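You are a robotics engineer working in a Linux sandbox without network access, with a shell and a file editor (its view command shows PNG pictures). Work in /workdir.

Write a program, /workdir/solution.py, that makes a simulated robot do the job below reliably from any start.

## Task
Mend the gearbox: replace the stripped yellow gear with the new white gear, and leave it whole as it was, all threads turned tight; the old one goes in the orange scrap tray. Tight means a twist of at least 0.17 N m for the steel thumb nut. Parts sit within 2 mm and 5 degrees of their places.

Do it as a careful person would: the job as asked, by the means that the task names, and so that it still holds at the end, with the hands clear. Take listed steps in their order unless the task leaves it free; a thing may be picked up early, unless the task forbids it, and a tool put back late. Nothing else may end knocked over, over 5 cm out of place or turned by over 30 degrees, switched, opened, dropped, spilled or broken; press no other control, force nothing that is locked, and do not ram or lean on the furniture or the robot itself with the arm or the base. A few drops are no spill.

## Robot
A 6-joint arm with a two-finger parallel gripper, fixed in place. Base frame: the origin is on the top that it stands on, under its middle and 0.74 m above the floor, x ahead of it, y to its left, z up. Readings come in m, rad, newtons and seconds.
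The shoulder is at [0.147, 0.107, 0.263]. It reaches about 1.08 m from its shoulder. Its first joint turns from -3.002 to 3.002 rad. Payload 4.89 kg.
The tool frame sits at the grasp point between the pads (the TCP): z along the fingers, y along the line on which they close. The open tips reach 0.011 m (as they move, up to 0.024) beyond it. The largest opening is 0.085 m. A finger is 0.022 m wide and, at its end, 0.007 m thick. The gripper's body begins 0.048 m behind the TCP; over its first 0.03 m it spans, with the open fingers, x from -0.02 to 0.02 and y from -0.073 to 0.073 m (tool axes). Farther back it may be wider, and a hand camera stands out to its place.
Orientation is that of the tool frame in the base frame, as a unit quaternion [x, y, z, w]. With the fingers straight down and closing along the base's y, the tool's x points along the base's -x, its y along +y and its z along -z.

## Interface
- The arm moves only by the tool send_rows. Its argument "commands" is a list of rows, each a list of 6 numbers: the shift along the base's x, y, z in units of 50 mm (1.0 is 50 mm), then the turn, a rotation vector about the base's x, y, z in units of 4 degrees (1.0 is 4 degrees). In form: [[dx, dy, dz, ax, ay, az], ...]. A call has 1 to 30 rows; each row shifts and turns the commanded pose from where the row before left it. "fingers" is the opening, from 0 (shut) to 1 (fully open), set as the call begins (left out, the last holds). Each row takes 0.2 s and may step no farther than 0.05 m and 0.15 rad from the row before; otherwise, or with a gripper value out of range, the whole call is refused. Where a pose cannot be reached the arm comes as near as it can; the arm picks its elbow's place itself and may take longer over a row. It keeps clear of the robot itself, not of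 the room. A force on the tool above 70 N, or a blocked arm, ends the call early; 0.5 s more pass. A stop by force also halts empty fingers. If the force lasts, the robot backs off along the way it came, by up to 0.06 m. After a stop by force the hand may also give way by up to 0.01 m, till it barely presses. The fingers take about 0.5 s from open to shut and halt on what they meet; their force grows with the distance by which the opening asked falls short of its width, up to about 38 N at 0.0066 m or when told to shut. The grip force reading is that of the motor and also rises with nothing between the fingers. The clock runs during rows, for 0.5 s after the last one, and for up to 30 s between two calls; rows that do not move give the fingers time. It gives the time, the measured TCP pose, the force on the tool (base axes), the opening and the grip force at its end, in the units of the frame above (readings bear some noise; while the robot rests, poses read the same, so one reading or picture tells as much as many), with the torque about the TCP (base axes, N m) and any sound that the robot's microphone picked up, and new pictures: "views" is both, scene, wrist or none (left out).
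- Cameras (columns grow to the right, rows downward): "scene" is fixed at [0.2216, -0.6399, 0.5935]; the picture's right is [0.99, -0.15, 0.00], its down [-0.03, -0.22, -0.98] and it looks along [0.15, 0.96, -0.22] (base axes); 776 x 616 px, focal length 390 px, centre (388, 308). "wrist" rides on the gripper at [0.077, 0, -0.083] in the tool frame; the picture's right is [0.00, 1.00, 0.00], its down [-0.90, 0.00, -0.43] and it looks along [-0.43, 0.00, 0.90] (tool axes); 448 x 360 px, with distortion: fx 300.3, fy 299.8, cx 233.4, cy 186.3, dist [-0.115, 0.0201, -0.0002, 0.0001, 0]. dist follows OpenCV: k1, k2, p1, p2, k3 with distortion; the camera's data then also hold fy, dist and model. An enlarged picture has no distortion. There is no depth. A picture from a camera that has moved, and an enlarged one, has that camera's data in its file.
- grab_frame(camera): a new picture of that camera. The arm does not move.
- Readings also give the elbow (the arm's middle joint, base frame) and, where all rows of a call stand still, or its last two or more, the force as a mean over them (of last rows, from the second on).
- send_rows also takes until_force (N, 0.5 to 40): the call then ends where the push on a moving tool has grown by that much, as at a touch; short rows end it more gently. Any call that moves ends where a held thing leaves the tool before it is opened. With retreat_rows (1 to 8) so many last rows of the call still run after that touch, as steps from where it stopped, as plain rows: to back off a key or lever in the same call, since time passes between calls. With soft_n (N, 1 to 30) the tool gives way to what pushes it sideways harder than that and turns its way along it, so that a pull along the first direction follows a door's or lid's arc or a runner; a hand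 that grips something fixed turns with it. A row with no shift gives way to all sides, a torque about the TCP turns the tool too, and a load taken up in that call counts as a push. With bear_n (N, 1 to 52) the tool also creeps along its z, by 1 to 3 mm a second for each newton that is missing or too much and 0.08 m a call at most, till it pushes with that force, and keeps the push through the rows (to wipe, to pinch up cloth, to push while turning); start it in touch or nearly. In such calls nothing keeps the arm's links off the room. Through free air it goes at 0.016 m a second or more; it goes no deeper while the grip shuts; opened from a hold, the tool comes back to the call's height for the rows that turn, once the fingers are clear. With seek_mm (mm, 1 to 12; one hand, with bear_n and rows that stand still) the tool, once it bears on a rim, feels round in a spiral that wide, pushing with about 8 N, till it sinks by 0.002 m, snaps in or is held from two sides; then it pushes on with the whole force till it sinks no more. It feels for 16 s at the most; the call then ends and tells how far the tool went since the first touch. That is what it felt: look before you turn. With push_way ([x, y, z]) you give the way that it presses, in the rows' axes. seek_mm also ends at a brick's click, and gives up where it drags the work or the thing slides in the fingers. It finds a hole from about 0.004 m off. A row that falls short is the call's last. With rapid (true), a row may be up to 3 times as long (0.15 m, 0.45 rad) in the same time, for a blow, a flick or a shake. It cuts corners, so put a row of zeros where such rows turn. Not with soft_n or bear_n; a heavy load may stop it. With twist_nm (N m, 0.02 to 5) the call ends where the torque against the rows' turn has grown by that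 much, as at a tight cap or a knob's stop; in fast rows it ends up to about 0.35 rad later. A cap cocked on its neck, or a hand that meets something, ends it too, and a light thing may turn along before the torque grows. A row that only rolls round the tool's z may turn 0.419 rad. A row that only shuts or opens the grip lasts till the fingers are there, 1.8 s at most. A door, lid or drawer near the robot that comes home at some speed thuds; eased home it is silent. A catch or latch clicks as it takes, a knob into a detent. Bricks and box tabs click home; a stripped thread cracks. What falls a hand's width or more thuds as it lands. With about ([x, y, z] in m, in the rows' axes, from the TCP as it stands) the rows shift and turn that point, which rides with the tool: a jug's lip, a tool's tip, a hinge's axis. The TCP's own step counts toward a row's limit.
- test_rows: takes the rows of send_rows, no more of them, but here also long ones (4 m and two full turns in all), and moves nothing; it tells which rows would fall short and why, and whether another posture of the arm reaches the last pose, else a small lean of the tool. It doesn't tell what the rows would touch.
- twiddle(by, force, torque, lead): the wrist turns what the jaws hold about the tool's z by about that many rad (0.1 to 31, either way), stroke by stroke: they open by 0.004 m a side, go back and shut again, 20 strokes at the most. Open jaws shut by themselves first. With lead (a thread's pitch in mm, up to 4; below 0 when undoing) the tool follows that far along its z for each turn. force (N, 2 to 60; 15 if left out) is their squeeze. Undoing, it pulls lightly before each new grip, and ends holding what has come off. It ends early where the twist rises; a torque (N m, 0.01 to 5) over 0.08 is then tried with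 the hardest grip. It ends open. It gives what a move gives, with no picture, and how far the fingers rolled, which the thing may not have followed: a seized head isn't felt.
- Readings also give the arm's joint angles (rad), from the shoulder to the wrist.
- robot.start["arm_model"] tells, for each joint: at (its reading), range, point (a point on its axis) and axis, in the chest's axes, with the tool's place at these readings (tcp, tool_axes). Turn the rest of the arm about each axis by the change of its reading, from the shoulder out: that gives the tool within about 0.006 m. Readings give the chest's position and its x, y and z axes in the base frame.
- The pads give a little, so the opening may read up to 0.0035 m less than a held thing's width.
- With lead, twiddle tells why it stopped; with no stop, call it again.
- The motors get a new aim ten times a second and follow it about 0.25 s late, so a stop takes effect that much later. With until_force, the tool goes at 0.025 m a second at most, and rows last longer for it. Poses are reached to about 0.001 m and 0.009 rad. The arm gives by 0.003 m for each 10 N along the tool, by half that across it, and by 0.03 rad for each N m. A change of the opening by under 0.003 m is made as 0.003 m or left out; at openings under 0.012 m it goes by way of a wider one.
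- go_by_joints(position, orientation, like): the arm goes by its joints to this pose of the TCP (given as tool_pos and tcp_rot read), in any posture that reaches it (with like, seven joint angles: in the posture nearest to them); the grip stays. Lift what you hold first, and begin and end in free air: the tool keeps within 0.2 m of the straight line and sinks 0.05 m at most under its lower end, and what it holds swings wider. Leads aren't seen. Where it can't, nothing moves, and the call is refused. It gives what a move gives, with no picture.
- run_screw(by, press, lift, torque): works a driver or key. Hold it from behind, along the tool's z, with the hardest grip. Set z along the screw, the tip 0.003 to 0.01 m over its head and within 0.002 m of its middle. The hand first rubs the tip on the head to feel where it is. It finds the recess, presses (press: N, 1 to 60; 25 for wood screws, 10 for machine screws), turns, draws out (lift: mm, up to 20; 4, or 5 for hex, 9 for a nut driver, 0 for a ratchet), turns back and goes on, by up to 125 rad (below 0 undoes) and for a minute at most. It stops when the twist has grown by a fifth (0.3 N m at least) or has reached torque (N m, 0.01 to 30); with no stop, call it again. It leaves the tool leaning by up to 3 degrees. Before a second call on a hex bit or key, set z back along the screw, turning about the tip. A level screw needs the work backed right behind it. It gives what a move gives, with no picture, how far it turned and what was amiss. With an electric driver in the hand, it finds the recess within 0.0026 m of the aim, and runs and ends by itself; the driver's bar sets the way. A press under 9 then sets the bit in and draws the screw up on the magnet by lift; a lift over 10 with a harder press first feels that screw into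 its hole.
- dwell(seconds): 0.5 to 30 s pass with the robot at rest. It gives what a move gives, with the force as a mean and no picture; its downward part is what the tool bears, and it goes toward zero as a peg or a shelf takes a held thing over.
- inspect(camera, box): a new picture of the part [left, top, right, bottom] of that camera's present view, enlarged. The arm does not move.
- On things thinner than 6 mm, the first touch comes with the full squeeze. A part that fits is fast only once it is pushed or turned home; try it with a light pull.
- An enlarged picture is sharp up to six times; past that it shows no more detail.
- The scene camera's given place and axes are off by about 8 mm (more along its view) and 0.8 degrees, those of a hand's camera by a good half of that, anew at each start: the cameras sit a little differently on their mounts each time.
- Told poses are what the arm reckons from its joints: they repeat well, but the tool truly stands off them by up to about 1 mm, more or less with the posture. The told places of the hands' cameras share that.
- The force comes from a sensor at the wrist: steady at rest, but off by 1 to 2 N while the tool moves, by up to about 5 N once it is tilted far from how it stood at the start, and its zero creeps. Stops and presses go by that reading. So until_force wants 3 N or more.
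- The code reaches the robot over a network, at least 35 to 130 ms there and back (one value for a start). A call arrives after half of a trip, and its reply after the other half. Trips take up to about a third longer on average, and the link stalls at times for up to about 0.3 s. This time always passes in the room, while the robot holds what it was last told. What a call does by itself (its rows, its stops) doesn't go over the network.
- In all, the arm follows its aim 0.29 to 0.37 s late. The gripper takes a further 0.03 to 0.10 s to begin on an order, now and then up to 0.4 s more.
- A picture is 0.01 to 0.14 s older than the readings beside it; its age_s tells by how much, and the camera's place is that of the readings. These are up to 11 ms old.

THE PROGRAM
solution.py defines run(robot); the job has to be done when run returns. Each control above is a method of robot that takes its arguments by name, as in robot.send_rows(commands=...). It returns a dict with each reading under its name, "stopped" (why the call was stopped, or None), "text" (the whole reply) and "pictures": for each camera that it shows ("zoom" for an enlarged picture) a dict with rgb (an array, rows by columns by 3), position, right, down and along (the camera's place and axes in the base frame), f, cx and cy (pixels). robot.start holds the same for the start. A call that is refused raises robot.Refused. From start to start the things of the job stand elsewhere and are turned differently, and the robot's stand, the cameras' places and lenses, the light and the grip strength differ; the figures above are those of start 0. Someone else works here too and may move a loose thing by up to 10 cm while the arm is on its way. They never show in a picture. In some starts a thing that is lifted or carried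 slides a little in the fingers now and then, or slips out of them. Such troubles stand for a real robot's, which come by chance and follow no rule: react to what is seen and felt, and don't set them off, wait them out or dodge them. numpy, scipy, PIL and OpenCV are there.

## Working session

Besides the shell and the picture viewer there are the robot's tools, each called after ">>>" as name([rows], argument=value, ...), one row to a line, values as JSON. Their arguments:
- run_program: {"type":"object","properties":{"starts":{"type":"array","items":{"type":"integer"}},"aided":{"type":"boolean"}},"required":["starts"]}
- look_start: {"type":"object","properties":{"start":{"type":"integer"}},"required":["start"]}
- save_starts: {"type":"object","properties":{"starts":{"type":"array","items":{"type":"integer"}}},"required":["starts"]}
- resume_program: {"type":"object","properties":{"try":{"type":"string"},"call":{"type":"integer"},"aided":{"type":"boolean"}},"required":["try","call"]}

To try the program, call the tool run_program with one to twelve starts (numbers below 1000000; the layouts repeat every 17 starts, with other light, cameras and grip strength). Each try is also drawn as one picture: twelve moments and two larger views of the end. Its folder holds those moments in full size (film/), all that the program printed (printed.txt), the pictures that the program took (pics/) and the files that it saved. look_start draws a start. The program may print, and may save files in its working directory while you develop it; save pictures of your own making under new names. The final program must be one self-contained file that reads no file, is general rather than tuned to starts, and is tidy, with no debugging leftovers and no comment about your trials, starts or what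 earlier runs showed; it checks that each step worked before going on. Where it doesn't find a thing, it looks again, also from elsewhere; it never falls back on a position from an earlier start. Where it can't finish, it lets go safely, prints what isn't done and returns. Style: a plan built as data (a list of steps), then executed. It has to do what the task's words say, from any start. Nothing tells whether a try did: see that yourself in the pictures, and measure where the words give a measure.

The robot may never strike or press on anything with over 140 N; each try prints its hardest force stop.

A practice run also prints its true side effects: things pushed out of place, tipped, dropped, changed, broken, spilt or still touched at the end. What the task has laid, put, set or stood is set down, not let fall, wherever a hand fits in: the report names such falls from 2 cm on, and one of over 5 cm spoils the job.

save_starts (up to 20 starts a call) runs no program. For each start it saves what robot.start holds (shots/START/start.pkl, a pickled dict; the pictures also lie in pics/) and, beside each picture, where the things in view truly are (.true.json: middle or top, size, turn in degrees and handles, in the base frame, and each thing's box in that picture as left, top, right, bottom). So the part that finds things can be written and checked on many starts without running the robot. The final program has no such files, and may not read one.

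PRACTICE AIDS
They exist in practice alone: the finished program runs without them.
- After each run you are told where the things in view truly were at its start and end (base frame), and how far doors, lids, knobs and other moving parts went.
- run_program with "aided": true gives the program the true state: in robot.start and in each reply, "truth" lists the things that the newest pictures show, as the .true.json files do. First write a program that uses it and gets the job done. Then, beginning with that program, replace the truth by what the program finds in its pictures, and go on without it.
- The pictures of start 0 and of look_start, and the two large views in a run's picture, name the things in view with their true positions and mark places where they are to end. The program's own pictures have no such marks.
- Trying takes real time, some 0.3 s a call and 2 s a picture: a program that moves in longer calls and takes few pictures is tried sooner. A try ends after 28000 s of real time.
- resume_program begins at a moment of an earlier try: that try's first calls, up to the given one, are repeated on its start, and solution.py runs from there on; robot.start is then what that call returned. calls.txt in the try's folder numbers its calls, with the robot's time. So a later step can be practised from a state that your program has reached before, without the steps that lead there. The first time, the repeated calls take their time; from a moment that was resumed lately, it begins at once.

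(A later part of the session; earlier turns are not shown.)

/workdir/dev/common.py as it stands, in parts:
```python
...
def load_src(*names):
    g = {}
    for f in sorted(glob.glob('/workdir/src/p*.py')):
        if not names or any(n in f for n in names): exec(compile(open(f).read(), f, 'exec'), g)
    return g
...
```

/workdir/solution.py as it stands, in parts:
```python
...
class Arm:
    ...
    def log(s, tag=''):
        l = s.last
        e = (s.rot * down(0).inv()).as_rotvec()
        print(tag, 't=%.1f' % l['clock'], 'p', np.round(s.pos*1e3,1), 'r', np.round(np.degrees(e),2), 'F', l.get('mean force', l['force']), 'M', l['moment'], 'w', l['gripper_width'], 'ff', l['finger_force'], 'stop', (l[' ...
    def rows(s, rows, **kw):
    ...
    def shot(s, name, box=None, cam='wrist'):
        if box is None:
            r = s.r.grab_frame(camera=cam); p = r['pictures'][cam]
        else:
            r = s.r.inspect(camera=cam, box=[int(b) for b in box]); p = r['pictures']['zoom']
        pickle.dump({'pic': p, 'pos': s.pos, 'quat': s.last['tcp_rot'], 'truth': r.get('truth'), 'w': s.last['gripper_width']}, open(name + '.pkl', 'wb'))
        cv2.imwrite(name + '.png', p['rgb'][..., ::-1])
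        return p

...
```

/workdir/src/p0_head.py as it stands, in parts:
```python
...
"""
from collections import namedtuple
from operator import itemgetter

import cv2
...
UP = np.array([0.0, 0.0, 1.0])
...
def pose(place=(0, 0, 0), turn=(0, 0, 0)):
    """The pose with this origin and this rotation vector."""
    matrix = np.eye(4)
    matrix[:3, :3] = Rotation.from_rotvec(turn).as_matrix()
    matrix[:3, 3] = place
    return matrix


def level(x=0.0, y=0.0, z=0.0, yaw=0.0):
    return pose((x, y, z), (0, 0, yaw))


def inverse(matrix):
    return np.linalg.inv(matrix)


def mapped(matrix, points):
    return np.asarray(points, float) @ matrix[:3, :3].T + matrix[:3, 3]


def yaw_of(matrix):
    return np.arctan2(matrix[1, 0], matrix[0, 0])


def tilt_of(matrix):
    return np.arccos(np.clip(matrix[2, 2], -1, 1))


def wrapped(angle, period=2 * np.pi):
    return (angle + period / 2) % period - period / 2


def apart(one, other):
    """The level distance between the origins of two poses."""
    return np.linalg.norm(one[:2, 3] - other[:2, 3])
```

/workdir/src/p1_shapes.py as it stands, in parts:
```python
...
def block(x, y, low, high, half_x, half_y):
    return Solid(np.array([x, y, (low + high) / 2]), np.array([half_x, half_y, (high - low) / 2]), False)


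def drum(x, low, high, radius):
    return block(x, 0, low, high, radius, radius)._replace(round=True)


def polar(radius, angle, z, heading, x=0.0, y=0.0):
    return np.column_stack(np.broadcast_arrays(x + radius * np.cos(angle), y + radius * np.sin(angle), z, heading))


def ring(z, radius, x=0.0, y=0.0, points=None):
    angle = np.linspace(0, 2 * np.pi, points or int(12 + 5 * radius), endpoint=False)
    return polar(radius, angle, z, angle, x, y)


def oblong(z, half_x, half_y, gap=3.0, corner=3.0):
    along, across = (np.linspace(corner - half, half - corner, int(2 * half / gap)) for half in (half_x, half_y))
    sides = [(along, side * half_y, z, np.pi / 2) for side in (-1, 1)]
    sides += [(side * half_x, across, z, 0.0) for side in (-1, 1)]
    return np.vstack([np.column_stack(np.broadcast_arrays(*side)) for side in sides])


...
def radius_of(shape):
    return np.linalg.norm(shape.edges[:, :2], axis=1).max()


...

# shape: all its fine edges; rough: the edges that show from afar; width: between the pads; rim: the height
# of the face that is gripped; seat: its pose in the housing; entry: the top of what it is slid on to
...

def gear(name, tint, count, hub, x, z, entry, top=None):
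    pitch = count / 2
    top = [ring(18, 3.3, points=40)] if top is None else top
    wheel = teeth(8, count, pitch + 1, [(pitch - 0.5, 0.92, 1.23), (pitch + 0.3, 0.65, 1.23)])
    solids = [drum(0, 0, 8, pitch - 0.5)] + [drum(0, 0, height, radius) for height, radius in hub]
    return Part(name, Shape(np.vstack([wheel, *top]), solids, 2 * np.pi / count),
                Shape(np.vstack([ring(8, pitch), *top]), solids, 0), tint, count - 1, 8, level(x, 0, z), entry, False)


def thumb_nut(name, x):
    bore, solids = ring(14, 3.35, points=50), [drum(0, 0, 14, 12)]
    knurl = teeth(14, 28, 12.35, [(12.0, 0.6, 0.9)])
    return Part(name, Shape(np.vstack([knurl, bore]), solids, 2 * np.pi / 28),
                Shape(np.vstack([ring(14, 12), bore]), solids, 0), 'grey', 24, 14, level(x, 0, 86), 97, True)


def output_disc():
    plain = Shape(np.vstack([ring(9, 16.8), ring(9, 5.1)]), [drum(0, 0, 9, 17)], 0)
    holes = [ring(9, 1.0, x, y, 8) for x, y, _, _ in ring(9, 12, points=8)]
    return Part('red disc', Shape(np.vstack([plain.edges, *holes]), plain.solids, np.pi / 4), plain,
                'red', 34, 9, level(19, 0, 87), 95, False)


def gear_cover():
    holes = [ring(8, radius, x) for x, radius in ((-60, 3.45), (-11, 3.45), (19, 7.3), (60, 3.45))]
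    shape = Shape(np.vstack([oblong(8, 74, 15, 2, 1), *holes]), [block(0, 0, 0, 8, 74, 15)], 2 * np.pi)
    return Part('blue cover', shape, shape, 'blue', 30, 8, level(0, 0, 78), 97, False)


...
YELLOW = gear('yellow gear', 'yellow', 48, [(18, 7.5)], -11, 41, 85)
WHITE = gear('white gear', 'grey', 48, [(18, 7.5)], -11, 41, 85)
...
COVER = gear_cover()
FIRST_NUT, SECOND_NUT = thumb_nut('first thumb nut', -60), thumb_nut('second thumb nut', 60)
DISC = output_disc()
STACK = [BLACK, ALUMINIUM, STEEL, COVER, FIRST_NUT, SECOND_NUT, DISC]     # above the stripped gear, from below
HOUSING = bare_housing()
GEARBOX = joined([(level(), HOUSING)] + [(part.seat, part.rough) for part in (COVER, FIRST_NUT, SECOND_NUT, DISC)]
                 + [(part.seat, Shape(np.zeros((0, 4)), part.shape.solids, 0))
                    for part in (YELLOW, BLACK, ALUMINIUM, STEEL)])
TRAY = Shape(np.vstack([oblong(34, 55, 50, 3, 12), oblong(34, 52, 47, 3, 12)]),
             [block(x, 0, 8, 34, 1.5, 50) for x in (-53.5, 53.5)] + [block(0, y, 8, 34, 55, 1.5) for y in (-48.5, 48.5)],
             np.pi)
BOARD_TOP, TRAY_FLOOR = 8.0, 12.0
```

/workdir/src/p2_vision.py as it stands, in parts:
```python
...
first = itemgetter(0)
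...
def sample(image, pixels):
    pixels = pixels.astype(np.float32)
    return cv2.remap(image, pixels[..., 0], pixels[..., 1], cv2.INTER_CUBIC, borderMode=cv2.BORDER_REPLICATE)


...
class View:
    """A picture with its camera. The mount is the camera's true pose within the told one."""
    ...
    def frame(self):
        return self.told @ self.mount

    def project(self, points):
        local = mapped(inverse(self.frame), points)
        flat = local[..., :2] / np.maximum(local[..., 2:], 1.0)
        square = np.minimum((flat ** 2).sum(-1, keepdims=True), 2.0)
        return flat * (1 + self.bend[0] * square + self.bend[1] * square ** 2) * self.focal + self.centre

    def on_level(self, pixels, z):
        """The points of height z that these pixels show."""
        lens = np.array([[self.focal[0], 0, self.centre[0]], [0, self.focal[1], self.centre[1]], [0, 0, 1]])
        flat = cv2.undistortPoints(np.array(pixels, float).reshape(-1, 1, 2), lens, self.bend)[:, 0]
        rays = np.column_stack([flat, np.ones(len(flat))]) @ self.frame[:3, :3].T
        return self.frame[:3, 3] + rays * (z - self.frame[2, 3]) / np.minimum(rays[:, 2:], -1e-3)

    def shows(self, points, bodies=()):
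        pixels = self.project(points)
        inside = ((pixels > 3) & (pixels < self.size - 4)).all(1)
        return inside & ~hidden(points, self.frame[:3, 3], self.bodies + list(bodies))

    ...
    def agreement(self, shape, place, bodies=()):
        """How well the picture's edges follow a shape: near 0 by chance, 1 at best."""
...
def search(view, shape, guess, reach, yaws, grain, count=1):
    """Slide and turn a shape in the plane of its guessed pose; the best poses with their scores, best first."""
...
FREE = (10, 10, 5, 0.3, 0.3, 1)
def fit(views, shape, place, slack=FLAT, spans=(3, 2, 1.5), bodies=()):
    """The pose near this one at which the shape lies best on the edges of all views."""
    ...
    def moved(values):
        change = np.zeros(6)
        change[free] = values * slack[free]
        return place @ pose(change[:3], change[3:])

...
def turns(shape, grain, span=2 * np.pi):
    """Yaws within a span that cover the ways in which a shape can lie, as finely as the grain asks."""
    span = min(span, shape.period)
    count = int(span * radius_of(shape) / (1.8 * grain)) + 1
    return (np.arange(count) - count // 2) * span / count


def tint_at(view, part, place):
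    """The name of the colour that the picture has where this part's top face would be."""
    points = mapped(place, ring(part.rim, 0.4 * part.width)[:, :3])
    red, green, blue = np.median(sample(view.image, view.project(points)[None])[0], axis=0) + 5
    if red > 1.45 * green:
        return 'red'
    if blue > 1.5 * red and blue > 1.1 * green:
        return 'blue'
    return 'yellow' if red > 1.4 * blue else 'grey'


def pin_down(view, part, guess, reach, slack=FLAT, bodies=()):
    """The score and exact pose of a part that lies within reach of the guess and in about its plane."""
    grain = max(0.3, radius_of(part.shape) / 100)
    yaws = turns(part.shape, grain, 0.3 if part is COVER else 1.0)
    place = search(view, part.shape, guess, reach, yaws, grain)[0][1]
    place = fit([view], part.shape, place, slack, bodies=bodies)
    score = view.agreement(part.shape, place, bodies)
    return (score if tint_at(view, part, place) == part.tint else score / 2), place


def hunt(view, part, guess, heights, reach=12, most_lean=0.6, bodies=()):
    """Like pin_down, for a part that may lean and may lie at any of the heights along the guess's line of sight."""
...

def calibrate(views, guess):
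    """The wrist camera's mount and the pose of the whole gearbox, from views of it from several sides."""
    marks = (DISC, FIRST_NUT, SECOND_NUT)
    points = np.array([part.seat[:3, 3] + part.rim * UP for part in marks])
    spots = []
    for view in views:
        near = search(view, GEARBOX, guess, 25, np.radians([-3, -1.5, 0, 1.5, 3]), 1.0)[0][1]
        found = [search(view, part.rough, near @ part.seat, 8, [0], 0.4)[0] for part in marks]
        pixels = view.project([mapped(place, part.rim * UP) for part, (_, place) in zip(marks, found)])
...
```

View /workdir/v/a.png

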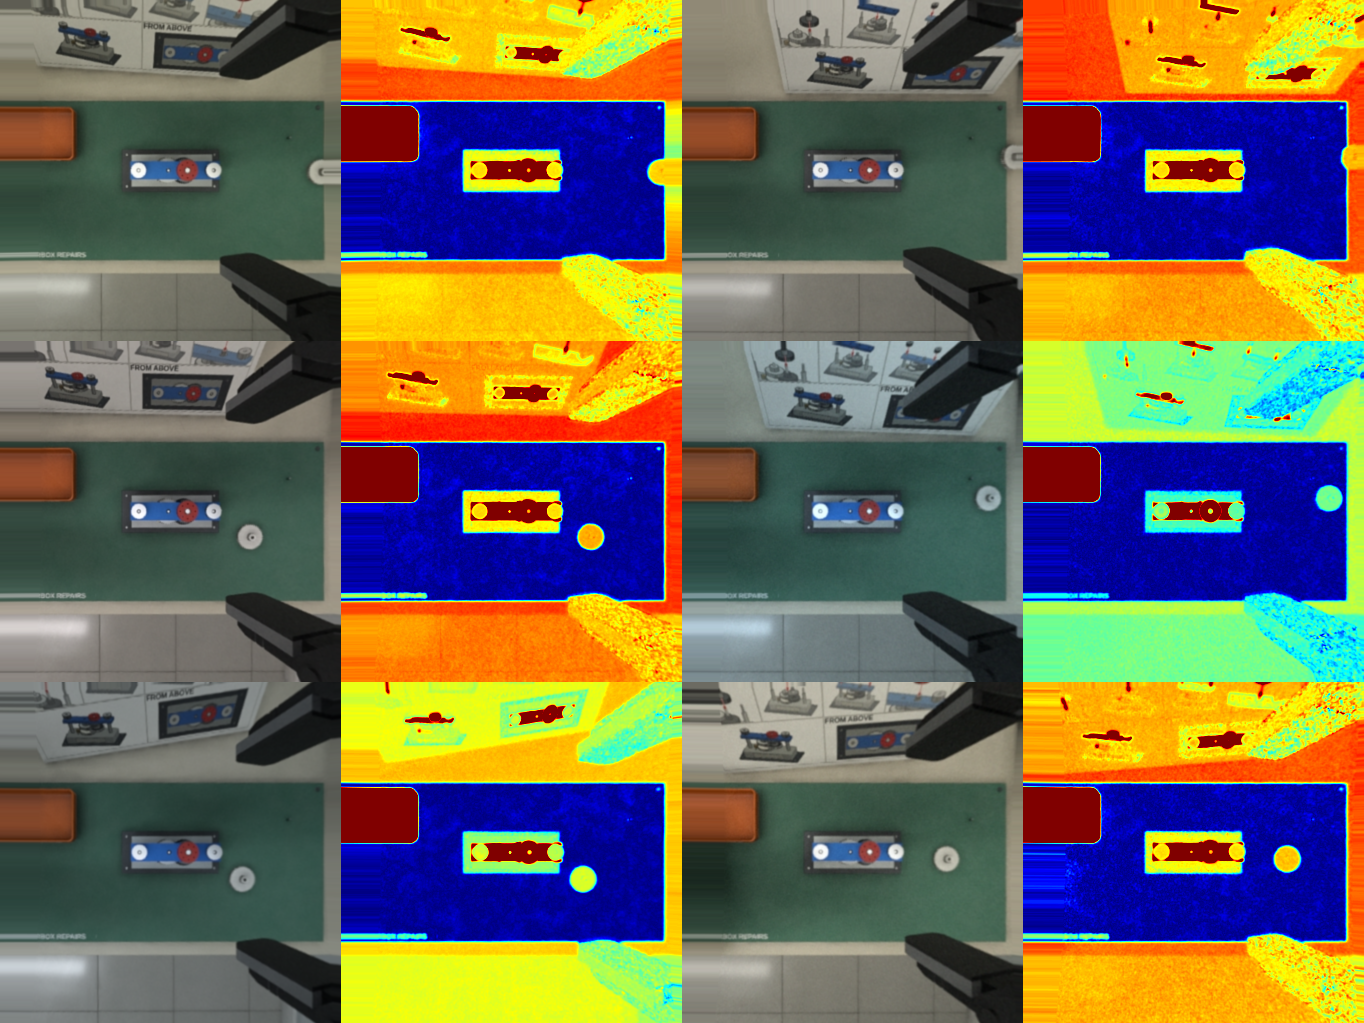

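```bash
cd /workdir; python - <<'EOF'
s = open('src/p0_head.py').read()
s = s.replace("from collections import namedtuple\n", "from collections import namedtuple\nfrom dataclasses import dataclass\n")
s += '''
def lifted(matrix, rise):
    return level(z=rise) @ matrix


def turn_between(start, end):
    """The rotation vector, in the base's axes, that turns one pose into the other."""
    return Rotation.from_matrix(end[:3, :3] @ start[:3, :3].T).as_rotvec()

'''
open('src/p0_head.py','w').write(s)
s = open('src/p1_shapes.py').read()
i = s.index("# shape: all its fine"); j = s.index("def gear(")
s = s[:i] + '''@dataclass(eq=False)
class Part:
    name: str
    shape: Shape            # with all its fine edges, and its origin in the middle of its underside
    rough: Shape            # with the edges that show from afar
    tint: str
    width: float            # between the pads
    rim: float              # the top of the side that is gripped
    seat: np.ndarray        # its pose in the housing
    entry: float            # the top of the shaft or stud that it is slid on to
    sure: float             # the score from which it counts as seen
    threaded: bool = False


''' + s[j:]
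s = s.replace("level(x, 0, z), entry, False)", "level(x, 0, z), entry, 0.5)").replace("level(x, 0, 86), 97, True)", "level(x, 0, 86), 97, 0.68, True)")
s = s.replace("level(19, 0, 87), 95, False)", "level(19, 0, 87), 95, 0.68)").replace("level(0, 0, 78), 97, False)", "level(0, 0, 78), 97, 0.65)")
open('src/p1_shapes.py','w').write(s)
s = open('src/p2_vision.py').read()
i = s.index("def tint_at("); j = s.index("def pin_down(")
s = s[:i] + '''def tints(colours):
    """For each tint, which of these colours have it."""
    red, green, blue = np.moveaxis(colours + 5.0, -1, 0)
    found = {'red': red > 1.6 * green, 'blue': (blue > 2.1 * red) & (blue > 1.25 * green)}
    found['yellow'] = (red > 1.6 * blue) & ~found['red']
    found['grey'] = ~(found['red'] | found['blue'] | found['yellow'])
    found['orange'] = (red > 1.4 * green) & (green > 1.15 * blue)
    found['green'] = (green > 1.15 * red) & (green > 1.02 * blue) & (green < 2.2 * red)
    return found


def chroma(colours):
    return colours / (colours.sum(-1, keepdims=True) + 1e-3)


def blobs(mask, least):
    """The pixels of each patch in a mask that has at least so many, largest first."""
    count, labels = cv2.connectedComponents(mask.astype(np.uint8))
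    sizes = np.bincount(labels.ravel())
    order = sorted(range(1, count), key=lambda label: -sizes[label])
    return [np.argwhere(labels == label)[:, ::-1] for label in order if sizes[label] >= least]


def has_tint(view, part, place):
    """Whether the picture has the part's colour where its top face would be."""
    points = mapped(place, ring(part.rim, 0.4 * part.width)[:, :3])
    return bool(tints(np.median(sample(view.image, view.project(points)[None])[0], axis=0))[part.tint])


''' + s[j:]
s = s.replace("tint_at(view, part, place) == part.tint", "has_tint(view, part, place)")
s = s.replace("def calibrate(", '''def spot_parts(view, part, centre, heights, taken):
    """Poses near the centre where the part may lie, likeliest first, leaving out the points that are taken."""
    leans = [(0, 0, 0)] + ([] if part is COVER else list(polar(0.3, np.arange(6) * np.pi / 3, 0, 0)[:, :3]))
    grain = max(1.2, radius_of(part.rough) / 35)
    tries = []
    for z in heights:
        for lean in leans:
            start = pose((centre[0], centre[1], z), lean)
            if any(lean):
                continue
            tries += search(view, part.rough, start, 230, turns(part.rough, grain), grain, 12)
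    tries = [(score + 0.3 * has_tint(view, part, place), place) for score, place in tries]
    eye, spots = view.frame[:3, 3], []
    sights = [(point - eye) / np.linalg.norm(point - eye) for point in taken]
    for _, place in sorted(tries, key=first, reverse=True):
        top = mapped(place, part.rim * UP)
        sight = (top - eye) / np.linalg.norm(top - eye)
        if view.shows(top[None])[0] and all(np.linalg.norm(sight - other) > 0.025 for other in sights):
            sights.append(sight)
            spots.append(place)
    return spots


def spot_gearbox(view):
    """The gearbox's pose if the picture shows it, found by its blue cover with the red disc on it."""
    colours = tints(view.image)
    mask = cv2.morphologyEx((colours['blue'] | colours['red']).astype(np.uint8), cv2.MORPH_CLOSE, np.ones((3, 3)))
    found = []
    for pixels in blobs(mask, 150)[:6]:
        points = view.on_level(pixels, COVER.seat[2, 3] + COVER.rim)[:, :2]
        axis = np.linalg.eigh(np.cov(points.T))[1][:, 1]
        for side in (-1, 1):
            guess = level(*points.mean(0), 0, np.arctan2(side * axis[1], side * axis[0]))
            score, place = search(view, GEARBOX, guess, 35, np.radians(np.arange(-7.5, 8, 1.5)), 1.5)[0]
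            if score > 0.3 and has_tint(view, DISC, place @ DISC.seat):
                found.append((score, place))
    return max(found, key=first)[1] if found else None


def spot_tray(view):
    """The scrap tray's pose if the picture shows it."""
    for pixels in blobs(tints(view.image)['orange'], 1500)[:2]:
        guess = level(*view.on_level(pixels, 25).mean(0)[:2])
        score, place = search(view, TRAY, guess, 30, turns(TRAY, 1.5), 1.5)[0]
        if score > 0.25:
            return fit([view], TRAY, place)
    return None


def calibrate(''')
s = s.replace('''    leans = [(0, 0, 0)] + ([] if part is COVER else list(polar(0.3, np.arange(6) * np.pi / 3, 0, 0)[:, :3]))
''','').replace('''        for lean in leans:
            start = pose((centre[0], centre[1], z), lean)
            if any(lean):
                continue
            tries += search(view, part.rough, start, 230, turns(part.rough, grain), grain, 12)
''','''        tries += search(view, part.rough, level(*centre[:2], z), 230, turns(part.rough, grain), grain, 12)
''')
open('src/p2_vision.py','w').write(s)
EOF
cat > src/p3_arm.py <<'EOF'

# ---------------------------------------------------------------- the arm and its camera

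DOWN = np.diag([-1.0, 1.0, -1.0, 1.0])      # turns an upright pose into a tool pose with the fingers down, and back
TRAVEL = 137.0                              # at this height the tool and what it holds clear all on the board
FULL_OPENING = 85.0
WRIST_RANGE = 2.95


class Mishap(Exception):
    """Something didn't go as meant; the step can be tried afresh."""


class Stuck(Exception):
    """The job can't go on."""


def hand_yaw(tool):
    return yaw_of(tool @ DOWN)


def azimuth(matrix):
    return np.arctan2(matrix[1, 3], matrix[0, 3])


def tip_reach(opening):
    """How far the fingertips stand out beyond the TCP: the fingers swing on 57 mm links."""
    return np.sqrt(57.15 ** 2 - (opening / 2 - 4.9) ** 2) - 33.35


def hand_points(opening):
    """Points on the outside of the hand, its camera and the wrist, in the tool frame."""
    half = opening / 2
    layers = [(11, half, tip_reach(opening)), (11, half + 8, tip_reach(opening)), (11, half + 13, 0),
              (14, half + 24, -20), (20, half + 32, -48), (20, half / 2, -48)]
    points = [(x, side * y, z) for width, y, z in layers for x in (-width, 0, width) for side in (-1, 1)]
    points += [(x, y, -60) for x in (60, 80, 100) for y in (-22, 0, 22)]
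    return np.vstack([points, ring(-110, 62, points=12)[:, :3]])


def clearance(points, bodies):
    """The least distance from the points to the bodies or to anything under them."""
    least = np.inf
    for place, solids in bodies:
        local = mapped(inverse(place), points)
        for solid in solids:
            offset = local - solid.middle
            beyond = np.column_stack([np.abs(offset[:, :2]), offset[:, 2]]) - solid.half
            if solid.round:
                beyond = np.column_stack([np.linalg.norm(offset[:, :2], axis=1) - solid.half[0], beyond[:, 2]])
            least = min(least, (np.linalg.norm(np.maximum(beyond, 0), axis=1) + np.minimum(beyond.max(1), 0)).min())
    return least


class Arm:
    def __init__(self, robot):
        self.robot = robot
        self.reading = robot.start
        self.aim = self.tool        # the commanded pose
        self.held = None
        self.mount = np.eye(4)
        self.lens = View(robot.start['pictures']['wrist'], self.mount)
        self.camera = inverse(self.tool) @ self.lens.told

    @property
    def tool(self):
        return pose(1000 * np.array(self.reading['tool_pos']), Rotation.from_quat(self.reading['tcp_rot']).as_rotvec())

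    @property
    def opening(self):
        return 1000 * self.reading['gripper_width']

    def check_hold(self):
        if self.held and self.opening < self.held.width - 5:
            part, self.held = self.held, None
            raise Mishap(f'the {part.name} slipped out of the fingers')

    def follow(self, poses, **options):
        """Run through the poses, one a row; true if the arm was stopped on the way."""
        for start in range(0, len(poses), 30):
            rows = []
            for target in poses[start:start + 30]:
                shift, turn = target[:3, 3] - self.aim[:3, 3], turn_between(self.aim, target)
                rows.append([*(shift / 50).tolist(), *(np.degrees(turn) / 4).tolist()])
                self.aim = target
            self.reading = self.robot.send_rows(commands=rows, **options)
            if self.reading['stopped']:
                self.aim = self.tool
                break
        self.check_hold()
        return bool(self.reading['stopped'])

    def wrist_angle(self, target):
        """About where the last joint would stand with the tool at the target."""
        swing = wrapped(azimuth(target) - azimuth(self.aim))
        return wrapped(self.reading['joint angles'][-1] + swing - hand_yaw(target) + hand_yaw(self.aim))

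    def move(self, target, step=35.0):
        """Go straight to the target through free air, turning the way that the wrist allows."""
        start = self.aim
        spin = self.reading['joint angles'][-1] + wrapped(azimuth(target) - azimuth(start)) - self.wrist_angle(target)
        shift, lean = target[:3, 3] - start[:3, 3], turn_between(start, level(yaw=-spin) @ target)
        count = int(1.3 * max(np.linalg.norm(shift) / step, (abs(spin) + np.linalg.norm(lean)) / 0.14)) + 2
        paces = np.minimum(np.minimum(np.arange(count), np.arange(count)[::-1]) + 1, 1 + count / 6)
        poses = []
        for share in np.cumsum(paces) / paces.sum():
            poses.append(level(yaw=share * spin) @ pose(turn=share * lean) @ start)
            poses[-1][:3, 3] = start[:3, 3] + share * shift
        if self.follow(poses + [target]):
            raise Mishap(f'the arm was stopped: {self.reading["stopped"]}')
        drift = inverse(self.aim) @ self.tool
        self.aim = self.aim @ pose(0.3 * drift[:3, 3], 0.3 * turn_between(np.eye(4), drift))

    def feel(self, target, step, force):
        """Creep to a target that is turned like the tool; true if it met this force on the way."""
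        start = self.aim
        shift, turn = target[:3, 3] - start[:3, 3], turn_between(start, target)
        count = int(max(np.linalg.norm(shift) / step, np.linalg.norm(turn) / 0.05)) + 1
        shares = np.arange(1, count + 1) / count
        poses = [pose(start[:3, 3] + share * shift, share * turn) @ pose(-start[:3, 3]) @ start for share in shares]
        return self.follow(poses + [target], until_force=force)

    def rise(self, height=TRAVEL, step=25.0):
        if self.aim[2, 3] < height - 3:
            self.move(lifted(self.aim, height - self.aim[2, 3]), step)

    def travel(self, target):
        """Up, across and down to the target."""
        height = max(TRAVEL, target[2, 3])
        self.rise(height)
        above = lifted(target, height - target[2, 3])
        self.move(above, 25.0 if self.held else 40.0)
        if height > target[2, 3] + 0.5:
            self.move(target, 25.0)

    def swing(self, target):
        """Go round the base to the target, high above the tables."""
        self.rise(target[2, 3])
        start = self.aim
        turn = wrapped(azimuth(target) - azimuth(start))
        count = int(abs(turn) / 0.6)
        for share in np.arange(1, count + 1) / (count + 1):
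            self.move(level(yaw=(share - 1) * turn) @ target, 45.0)
        self.move(target, 45.0)

    def set_fingers(self, opening):
        self.held = None
        self.follow([self.aim] * 4, fingers=min(1.0, opening / FULL_OPENING))

    def twiddle(self, **options):
        self.reading = self.robot.twiddle(**options)
        self.aim = self.tool
        return self.reading['stopped'] or ''

    def gaze(self, point, distance, yaw, lean):
        """The tool pose, at this yaw and lean, from which the camera has the point in the middle of its picture."""
        tool = level(yaw=yaw) @ pose(turn=(0, lean, 0)) @ DOWN
        tool[:3, 3] = np.asarray(point) - mapped(tool @ self.camera, distance * UP)
        return tool

    def view(self, picture):
        half = self.opening / 2
        fingers = [block(0, side * (half + 12), -60, tip_reach(self.opening), 11.5, 12.5) for side in (-1, 1)]
        return View(picture, self.mount, [(self.tool, fingers)])

    def look(self):
        return self.view(self.robot.grab_frame(camera='wrist')['pictures']['wrist'])

    def zoom(self, point, radius):
        """An enlarged picture of all within the radius of a point."""
        lens = self.lens
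        lens.told, lens.mount = self.tool @ self.camera, self.mount
        share = np.clip(2 * radius * lens.focal[1] / np.linalg.norm(point - lens.frame[:3, 3]) / lens.size[1], 1 / 6, 1)
        size = np.rint(share * lens.size)
        corner = np.clip(np.rint(lens.project(point) - size / 2), 0, lens.size - size)
        box = [int(value) for value in (*corner, *(corner + size))]
        return self.view(self.robot.inspect(camera='wrist', box=box)['pictures']['zoom'])

EOF
cat > src/p4_job.py <<'EOF'

# ---------------------------------------------------------------- the job

TIP_GAP = 2.0           # fingertips stay this far above the underside of what they grip
MARGIN = 14.0           # the fingers come down this much wider than the part
PITCH = 1.0             # of the thumb nuts' thread
TIGHT = 0.24            # N m
MAP_CELL, MAP_CELLS = 2.0, 200
ATTEMPTS = 6


def grip_height(part):
    return TIP_GAP + (1.0 if part.threaded else 0.0) + tip_reach(part.width)


class Job:
    def __init__(self, robot):
        self.robot = robot
        self.arm = Arm(robot)
        self.housing = None                 # its pose; the origin is on the table under its middle
        self.bench = None                   # the housing's pose at the outset, which the board's map is drawn in
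        self.facing = 0.0                   # the hand's usual yaw in the housing: 0 or pi
        self.seated = [YELLOW, *STACK]
        self.loose = {}                     # the pose where each loose part was last seen
        self.tray = None
        self.board = None                   # for each cell of the map, whether it is bare board
        self.backdrop = []                  # what may stand behind the board

    # ---- what is where

    def place_of(self, part):
        return self.housing @ part.seat if part in self.seated else self.loose.get(part)

    def bodies(self, without=None):
        parts = [part for part in (*self.seated, *self.loose) if part is not without]
        bodies = [(self.housing, HOUSING.solids)] + [(self.place_of(part), part.shape.solids) for part in parts]
        return bodies + ([] if self.tray is None else [(self.tray, TRAY.solids)])

    def over(self, place, yaw=None):
        """The tool at travel height above a pose, at its usual yaw unless one is given."""
        yaw = yaw_of(self.housing) + self.facing if yaw is None else yaw
        return level(place[0, 3], place[1, 3], TRAVEL, yaw) @ DOWN

    def overview(self, x, y=-20.0, yaw=0.0):
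        """A picture from high above this point of the board."""
        point = mapped(self.bench, (x, y, BOARD_TOP))
        self.arm.travel(self.arm.gaze(point, 340, yaw_of(self.bench) + self.facing + yaw, 0.2))
        return self.arm.look()

    def overviews(self, near=None):
        """Pictures of the whole board, beginning near a pose, and then again from other sides."""
        stations = [(0.0, -20.0), (220.0, -20.0), (-220.0, -20.0)]
        if near is not None:
            x, y, _ = mapped(inverse(self.bench), near[:3, 3])
            stations.insert(0, (np.clip(x, -260, 260), np.clip(y, -140, 20)))
        for x, y in stations:
            yield mapped(self.bench, (x, y, 0)), self.overview(x, y)
        for x in (0.0, 220.0, -220.0):
            yield mapped(self.bench, (x, -60, 0)), self.overview(x, -60.0, np.pi / 2)

    def find_housing(self):
        """Measure the housing's pose from where the hand is; look further afield if it has been moved."""
        arm = self.arm
        for attempt in range(4):
            view = self.overview(0.0, yaw=0.5 * (attempt - 2)) if attempt > 1 else arm.look()
            if arm.held:
                view.bodies.append((arm.tool @ DOWN @ level(z=-grip_height(arm.held)), arm.held.shape.solids))
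            reach, span = (12, 0.14) if attempt == 0 else (130, np.pi / 2)
            place = search(view, HOUSING, self.housing, reach, turns(HOUSING, 1.0, span), 1.0)[0][1]
            stack = [(place @ part.seat, part.shape.solids) for part in self.seated]
            place = fit([view], HOUSING, place, bodies=stack)
            score = view.agreement(HOUSING, place, stack)
            dev('housing', self, view, HOUSING, place, score)
            if score > 0.5:
                moved, self.housing = apart(place, self.housing), place
                return attempt < 2 and moved < 12
        raise Stuck('the gearbox is not to be seen')

    def come_over(self, part):
        """Bring the hand above a part's seat, with the housing freshly measured from there."""
        for _ in range(4):
            self.arm.travel(self.over(self.housing @ part.seat))
            if self.find_housing():
                return
        raise Stuck('the gearbox does not stay in one place')

    def examine(self, part, guess, reach, thorough=False):
        """The part's pose if an enlarged picture shows it near the guess, or else None."""
        view = self.arm.zoom(mapped(guess, part.rim * UP), radius_of(part.shape) + reach + 4)
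        bodies = self.bodies(without=part)
        guesses = [guess, guess @ level(yaw=np.pi)] if part is COVER and thorough else [guess]
        score, place = max((pin_down(view, part, each, reach, bodies=bodies) for each in guesses), key=first)
        if score > 0.35:
            loose_score, loose_place = pin_down(view, part, place, 1.5, FREE, bodies)
            if loose_score > score + 0.12:
                score, place = loose_score, loose_place
        if thorough and score < part.sure + 0.15:
            heights = np.arange(max(0.0, guess[2, 3] - 28), guess[2, 3] + 35, 14)
            score, place = max([(score, place)] + [hunt(view, part, each, heights) for each in guesses], key=first)
        dev('examine ' + part.name, self, view, part.shape, place, score)
        return place if score > part.sure else None

    def sits(self, part):
        """Whether the part is on its seat, seen with the hand above it."""
        seat = self.housing @ part.seat
        place = self.examine(part, seat, 4)
        return (place is not None and np.linalg.norm(place[:3, 3] - seat[:3, 3]) < 1.5 and tilt_of(place) < 0.07
                and (part is not COVER or abs(wrapped(yaw_of(place) - yaw_of(seat))) < 0.05))

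    def look_for(self, part):
        """Search the board, and the gearbox too, for a loose part."""
        for centre, view in self.overviews(self.loose.get(part)):
            taken = [mapped(self.place_of(other), other.rim * UP)
                     for other in (*self.seated, *self.loose) if other is not part and other is not COVER]
            spots = spot_parts(view, part, centre, (BOARD_TOP, 45, 80), taken)
            dev('spots ' + part.name, self, view, part.rough, spots[0], 0)
            for spot in spots[:3]:
                place = self.examine(part, spot, 12, thorough=True)
                if place is not None:
                    self.loose[part] = place
                    return
        raise Stuck(f'the {part.name} is not to be seen')

    def locate(self, part):
        """Come above a part and measure its pose there."""
        if part in self.seated:
            self.come_over(part)
            if self.sits(part):
                return self.housing @ part.seat
            self.loose[part] = self.place_of(part)
            self.seated.remove(part)
        for searched in (False, True, True):
            if searched:
                self.look_for(part)
            guess = self.loose[part]
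            self.arm.travel(self.over(guess, hand_yaw(self.grip_pose(part, guess))))
            place = self.examine(part, guess, 10, thorough=searched)
            if place is not None:
                self.loose[part] = place
                return place
        raise Stuck(f'the {part.name} is not to be seen from near by')

    def in_hand(self):
        """The held part's pose in the tool frame."""
        arm, part = self.arm, self.arm.held
        guess = arm.tool @ DOWN @ level(z=-grip_height(part), yaw=self.facing)
        view = arm.zoom(mapped(guess, part.rim * UP), min(radius_of(part.shape), 45) + 8)
        score, place = max((pin_down(view, part, lifted(guess, -drop), 7, FREE) for drop in (0, 3)), key=first)
        if score < part.sure + 0.1:
            heights = guess[2, 3] - np.array([0, 5])
            score, place = max((score, place), hunt(view, part, guess, heights, 8, 0.3), key=first)
        dev('in hand ' + part.name, self, view, part.shape, place, score)
        return inverse(arm.tool) @ place if score > part.sure else None

    # ---- taking and laying down

    def grip_pose(self, part, place):
        """The tool pose that grips a part square on, turned so that the hand has room."""
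        usual = yaw_of(self.housing) + self.facing
        if part is COVER:
            yaws = self.facing + np.radians([0, -4, 4, -8, 8])
        else:
            yaws = usual - yaw_of(place) + np.radians(np.arange(0, 360, 15))
        obstacles, points = self.bodies(without=part) + self.backdrop, hand_points(part.width + MARGIN)

        def merit(tool):
            if abs(self.arm.wrist_angle(tool)) > WRIST_RANGE:
                return -np.inf
            turned = abs(wrapped(hand_yaw(tool) - (yaw_of(place) + self.facing if part is COVER else usual)))
            room = min(clearance(mapped(tool, points), obstacles), 8.0)
            return room - turned * (100 if part is COVER else 1) - 40 * abs(tool[2, 1])

        return max((place @ level(z=grip_height(part), yaw=yaw) @ DOWN for yaw in yaws), key=merit)

    def forget(self, part):
        self.loose.pop(part, None)
        if part in self.seated:
            self.seated.remove(part)

    def close_in(self, tool):
        """Bring the open fingers down round a part."""
        self.arm.travel(tool @ level(z=-30))
        if self.arm.feel(tool, 4, 8):
            raise Mishap('the fingers met something on their way down')

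    def take(self, part):
        """Find a part, grip it and lift it clear."""
        arm = self.arm
        place = self.locate(part)
        arm.set_fingers(part.width + MARGIN)
        stud = self.stud_under(part, place)
        if stud:
            self.unscrew(part, stud, place[2, 3])
        else:
            seated = place @ level(z=grip_height(part), yaw=self.facing) @ DOWN
            self.close_in(seated if part in self.seated else self.grip_pose(part, place))
            arm.set_fingers(0)
        if abs(arm.opening - part.width) > 3:
            raise Mishap(f'the fingers missed the {part.name}')
        dev('gripped ' + part.name, self)
        arm.held = part
        self.forget(part)
        self.loose[part] = place
        arm.rise(step=12.0)
        del self.loose[part]

    def free_spot(self, part, avoid):
        """The pose nearest to the gearbox where the part lies on bare board, with room for the fingers round it."""
        half = np.array([max(radius_of(part.shape), 15) + 8, part.width / 2 + 8])
        bare = cv2.erode(self.board.astype(np.uint8), np.ones(2 * (half[::-1] / MAP_CELL).astype(int) + 1))
        grid = [(x, y) for x in range(-280, 281, 10) for y in range(-200, 201, 10)
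                if bare[int(y / MAP_CELL) + MAP_CELLS, int(x / MAP_CELL) + MAP_CELLS]]
        spots = [self.bench @ level(x, y, BOARD_TOP) for x, y in grid]
        outline = oblong(0, half[0], half[1] + 20, 6, 0)[:, :3]
        points = np.vstack([outline, mapped(level(z=grip_height(part), yaw=self.facing) @ DOWN,
                                            hand_points(part.width + MARGIN))])
        obstacles = self.bodies(without=part) + self.backdrop + [(spot, [drum(0, 0, 30, 30)]) for spot in avoid]
        for spot in sorted(spots, key=lambda spot: apart(spot, self.housing @ part.seat)):
            if clearance(np.vstack([mapped(spot, points), spot[:3, 3]]), obstacles) > 16:
                return spot
        raise Stuck(f'there is no room on the board for the {part.name}')

    def set_down(self, part, spot):
        """Lower the held part on to a spot and let go; false, and still holding it, if something lies there."""
        arm = self.arm
        tool = spot @ level(z=grip_height(part), yaw=self.facing) @ DOWN
        arm.travel(lifted(tool, 36))
        if arm.feel(lifted(tool, 10), 4, 8) or not arm.feel(lifted(tool, -4), 1, 4):
            return False
        dev('touch %.1f ' % (arm.tool[2, 3] - tool[2, 3]) + part.name, self)
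        arm.set_fingers(part.width + 10)
        self.loose[part] = spot
        arm.rise()
        return True

    def lay_aside(self, part):
        avoid = []
        while not self.set_down(part, spot := self.free_spot(part, avoid)):
            avoid.append(spot)

    # ---- shafts and threads

    def stud_under(self, part, place):
        """The nut's seat if this part is a nut that stands on a stud."""
        seats = [nut for nut in (FIRST_NUT, SECOND_NUT) if apart(self.housing @ nut.seat, place) < 4]
        return seats[0] if part.threaded and seats and place[2, 3] > 70 else None

    def grip_nut(self, stud, height):
        """Bring the open fingers round a nut whose underside is at this height on the stud."""
        self.come_over(stud)
        self.close_in(self.housing @ level(stud.seat[0, 3], 0, height + grip_height(stud), self.facing) @ DOWN)

    def unscrew(self, part, stud, height):
        for _ in range(6):
            self.grip_nut(stud, height)
            reason = self.arm.twiddle(by=-15, force=30, lead=-PITCH)
            dev('undo', self)
            if self.arm.reading['finger_force'] > 5 and abs(self.arm.opening - part.width) < 3:
                return
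            height = min(height + PITCH * 15 / (2 * np.pi), part.entry - 3)
            if part in self.seated:
                self.seated.remove(part)
            self.loose[part] = self.housing @ level(stud.seat[0, 3], 0, height)
        raise Mishap(f'the {part.name} did not come off ({reason})')

    def screw_tight(self, part, height):
        """Turn a nut that rests on its stud, with its underside at this height, until it is tight."""
        for _ in range(6):
            reason = self.arm.twiddle(by=15, force=20, lead=PITCH, torque=TIGHT)
            dev('do up', self)
            if 'twist' in reason:
                return
            height = max(height - PITCH * 15 / (2 * np.pi), part.seat[2, 3])
            self.loose[part] = self.housing @ level(part.seat[0, 3], 0, height)
            self.grip_nut(part, height)
        raise Mishap(f'the {part.name} did not come tight')

    def slide_on(self, part, tool):
        """Slide the held part down its shaft, to where the tool has this pose; true if it got there."""
        arm = self.arm
        depth = part.entry - part.seat[2, 3]
        arm.move(lifted(tool, depth + 6), 10.0)
        goal = lifted(tool, 6.5) if part.threaded else tool
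        for push in range(6):
            ahead = lifted(arm.aim, goal[2, 3] - arm.aim[2, 3])
            mouth = lifted(ahead, depth - 6)
            if arm.aim[2, 3] < mouth[2, 3] + 1 or part.threaded or not arm.feel(mouth, 1, 6 + push):
                arm.feel(lifted(ahead, -3), 1 if depth < 20 else 2, 6 + push)
            dev('push %d %.1f ' % (push, arm.tool[2, 3] - goal[2, 3]) + part.name, self)
            if arm.tool[2, 3] < goal[2, 3] + 1.2:
                return bool(arm.reading['stopped'])
        return False

    def put_on(self, part):
        """Put the held part on its seat and let go of it, or for a nut, rest it on its stud; true if that worked."""
        arm = self.arm
        for _ in range(3):
            self.come_over(part)
            held = self.in_hand()
            if held is None or tilt_of(DOWN @ held) > 0.045 or abs(held[0, 3]) > 7:
                return False
            shift = np.array([held[0, 3], held[1, 3], held[2, 3]])
            twist = 0.0 if part.threaded else wrapped(yaw_of(DOWN @ held) + self.facing, part.shape.period)
            tool = self.housing @ part.seat @ level(yaw=self.facing - twist) @ DOWN @ pose(-shift)
            if self.slide_on(part, tool):
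                return True
            arm.rise(step=10.0)
        return False

    # ---- the steps of the plan

    def find_gearbox(self):
        arm = self.arm
        scene = View(self.robot.start['pictures']['scene'], np.eye(4))
        patches = [np.median(scene.on_level(pixels, BOARD_TOP), axis=0)
                   for pixels in blobs(tints(scene.image)['green'], 800)[:3]]
        points = [point for point in patches if 300 < np.linalg.norm(point[:2]) < 900]
        points += list(polar(550, np.radians([0, -45, -90, -135, 45, 90, 135]), BOARD_TOP, 0)[:, :3])
        arm.rise(370)
        arm.set_fingers(FULL_OPENING)
        for point in points:
            arm.swing(arm.gaze(point, 460, np.arctan2(point[1], point[0]), 0.3))
            view = arm.look()
            self.housing = spot_gearbox(view)
            if self.housing is not None:
                dev('gearbox', self, view, GEARBOX, self.housing, 0)
                self.facing = 0.0 if abs(wrapped(yaw_of(self.housing) - azimuth(self.housing))) < np.pi / 2 else np.pi
                return
        raise Stuck('the gearbox is not to be seen')

    def learn_camera(self):
        arm, yaw = self.arm, yaw_of(self.housing) + self.facing
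        arm.move(lifted(self.over(self.housing), arm.aim[2, 3] - TRAVEL))
        views = []
        for turn, lean, height in ((0, 0.45, 170), (0, -0.35, 155), (-1.5, 0, 150), (1.5, 0, 150), (0, 0, 150)):
            arm.move(level(*self.housing[:2, 3], height, yaw + turn) @ pose(turn=(0, lean, 0)) @ DOWN)
            views.append(arm.look())
        mount, housing = calibrate(views, self.housing)
        for view in views:
            dev('calibrate', self, view, GEARBOX, housing, view.agreement(GEARBOX, housing))
        if min(view.agreement(GEARBOX, housing) for view in views) < 0.6:
            self.find_gearbox()
            raise Mishap('the views of the gearbox did not agree')
        arm.mount, self.housing, self.bench = mount, housing, housing

    def survey_board(self):
        x, y = np.meshgrid(*[np.arange(-MAP_CELLS, MAP_CELLS + 1) * MAP_CELL] * 2)
        points = mapped(self.bench, np.column_stack([x.ravel(), y.ravel(), np.full(x.size, BOARD_TOP)]))
        bare, green = np.zeros(x.shape, bool), None
        for count, (_, view) in enumerate(self.overviews(), 1):
            colours = chroma(view.plan(self.bench, BOARD_TOP, MAP_CELLS, MAP_CELL))
            seen = view.shows(points).reshape(x.shape)
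            if green is None:
                green = np.median(colours[seen & (np.abs(x) < 140) & (np.abs(y) < 110)], axis=0)
            bare |= seen & (np.linalg.norm(colours - green, axis=2) < 0.03)
            if self.tray is None:
                self.tray = spot_tray(view)
            if count >= 3 and self.tray is not None:
                break
        else:
            raise Stuck('the scrap tray is not to be seen')
        dev('tray', self, view, TRAY, self.tray, view.agreement(TRAY, self.tray))
        self.board = cv2.morphologyEx(bare.astype(np.uint8), cv2.MORPH_CLOSE, np.ones((3, 3))) > 0
        columns, rows = blobs(self.board, 1)[0].T
        self.backdrop = [(self.bench, [block(0, y[rows, columns].max() + 110, 0, 300, 500, 100)])]

    def remove(self, part):
        self.take(part)
        self.lay_aside(part)
        place = self.examine(part, self.loose[part], 8)
        if place is None:
            raise Mishap(f'the {part.name} does not lie where it was put')
        self.loose[part] = place

    def scrap(self, part):
        arm = self.arm
        self.take(part)
        arm.travel(self.over(self.tray))
        views = (view for _, view in self.overviews(self.tray))
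        while (tray := spot_tray(view := arm.look())) is None:
            if next(views, None) is None:
                raise Stuck('the scrap tray is not to be seen')
        self.tray = tray
        dev('tray', self, view, TRAY, self.tray, view.agreement(TRAY, self.tray))
        yaw = yaw_of(self.housing) + wrapped(yaw_of(tray) - yaw_of(self.housing), np.pi / 2)
        spot = level(*tray[:2, 3], TRAY_FLOOR, yaw)
        if not self.set_down(part, spot):
            self.lay_aside(part)
            raise Mishap('something is in the way in the tray')
        if self.examine(part, spot, 10) is None:
            raise Mishap(f'the {part.name} does not lie in the tray')

    def install(self, part):
        arm = self.arm
        self.take(part)
        if not self.put_on(part):
            self.lay_aside(part)
            raise Mishap(f'the {part.name} did not go on')
        if part.threaded:
            arm.held = None
            self.loose[part] = lifted(self.housing @ part.seat, 6.5)
            self.screw_tight(part, part.seat[2, 3] + 6.5)
        arm.set_fingers(part.width + 12)
        self.loose[part] = self.housing @ part.seat
        self.come_over(part)
        if not self.sits(part):
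            raise Mishap(f'the {part.name} is not seated')
        del self.loose[part]
        self.seated.append(part)

    def withdraw(self):
        self.arm.rise(260)
        self.arm.set_fingers(FULL_OPENING)

    # ---- when a step goes wrong

    def recover(self, part):
        """Get the hand empty and clear, ready for another go."""
        arm = self.arm
        if arm.held:
            self.lay_aside(arm.held)
        elif part is not None:
            if self.place_of(part) is None:
                self.loose[part] = level(*arm.aim[:2, 3], BOARD_TOP, yaw_of(self.housing))
            arm.set_fingers(part.width + MARGIN)
        arm.rise()

    def carry_out(self, action, part):
        for attempt in range(ATTEMPTS):
            try:
                if attempt:
                    self.recover(part)
                return action(self) if part is None else action(self, part)
            except Mishap as mishap:
                print(f'{mishap}; trying again')
                dev('mishap', self)
        raise Stuck('it kept going wrong')


def make_plan():
    """The steps in their order: what each is called, what does it, and the part that it is about."""
    plan = [('find the gearbox', Job.find_gearbox, None),
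            ('measure the wrist camera on it', Job.learn_camera, None),
            ('map the board and find the scrap tray', Job.survey_board, None),
            (f'find the {WHITE.name}', Job.look_for, WHITE)]
    plan += [(f'take the {part.name} off', Job.remove, part) for part in reversed(STACK)]
    plan += [(f'put the {YELLOW.name} in the scrap tray', Job.scrap, YELLOW)]
    plan += [(f'put the {part.name} on', Job.install, part) for part in (WHITE, *STACK)]
    return plan + [('draw the hand back', Job.withdraw, None)]


def run(robot):
    job, plan = Job(robot), make_plan()
    for index, (name, action, part) in enumerate(plan):
        try:
            dev('step ' + name, job)
            job.carry_out(action, part)
        except (Stuck, robot.Refused) as trouble:
            print(f'Gave up: {trouble}. Not done: ' + '; '.join(step[0] for step in plan[index:]))
            try:
                job.recover(None)
            except (Mishap, Stuck, robot.Refused) as further:
                print(f'The hand could not be drawn back: {further}')
            return
    print('The gearbox is mended.')
EOF
cat > dev/devhook.py <<'EOF'


import pickle
_n = [0]
_log = []
def _f(a, k=1): return '[' + ' '.join('%.*f' % (k, x) for x in a) + ']'
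def dev(tag, job, view=None, shape=None, place=None, score=None):
    arm = job.arm; r = arm.reading; T = arm.tool @ DOWN
    line = '%6.1f %s' % (r['clock'], tag)
    if view is not None:
        _n[0] += 1
        line += ' #%d s=%.2f at %s yaw %.1f tilt %.1f' % (_n[0], score, _f(place[:3, 3]), np.degrees(yaw_of(place)), np.degrees(tilt_of(place)))
        if 'hand' in tag: line += ' rel ' + _f((inverse(arm.tool) @ place)[:3, 3], 2) + _f(np.degrees((inverse(T) @ place)[:2, 2]))
        if 'calib' in tag: line += ' mount ' + _f(view.mount[:3, 3]) + _f(np.degrees(turn_between(np.eye(4), view.mount)), 2)
        state = {k: v for k, v in vars(view).items() if k not in ('image', 'flow', 'bodies', 'rgb')}
        state['png'] = cv2.imencode('.png', view.rgb)[1]
        state['bodies'] = [(p, [tuple(s) for s in ss]) for p, ss in view.bodies]
        pickle.dump(dict(view=state, tag=tag, edges=shape.edges, place=place, score=score, tool=arm.tool, housing=job.housing, seated=[p.name for p in job.seated], loose={p.name: v for p, v in job.loose.items()}), open('v%03d.pkl' % _n[0], 'wb'))
    elif not tag.startswith('step'):
        line += ' tcp %s yaw %.1f lean %s F %s M %s w %.1f ff %.0f %s' % (_f(T[:3, 3]), np.degrees(yaw_of(T)), _f(np.degrees(T[:2, 2]), 2), _f(r['force']), _f(r['moment'], 2), arm.opening, r['finger_force'], (r['stopped'] or '')[:70])
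        line += ' ' + ' '.join(x for x in r['text'].split('\n') if any(k in x for k in ('rolled', 'strokes', 'sound', 'heard')))
    with open('log.txt', 'a') as f: f.write(line + '\n')
    if tag == 'mishap':
        _n[0] += 1
        cv2.imwrite('mishap%03d.png' % _n[0], arm.look().rgb[..., ::-1])
EOF
cat > dev/build.py <<'EOF'
import sys, glob, re
src = ''.join(open(f).read() for f in sorted(glob.glob('/workdir/src/p*.py')))
if len(sys.argv) > 1 and sys.argv[1] == 'final':
    src = re.sub(r'^ *for view in views:\n *dev\(.*\n', '', src, flags=re.M)
    src = re.sub(r'^ *dev\(.*\n', '', src, flags=re.M)
else:
    src += open('/workdir/dev/devhook.py').read()
    for extra in sys.argv[1:]: src += '\n' + open(extra).read()
src = re.sub(r'\n{4,}', '\n\n\n', src)
open('/workdir/solution.py', 'w').write(src)
compile(src, 'solution.py', 'exec'); print(src.count('\n'), 'lines')
EOF
python dev/build.py; python -m pyflakes solution.py 2>&1 | head
```

```text
1170 lines
python3.13: No module named pyflakes
```

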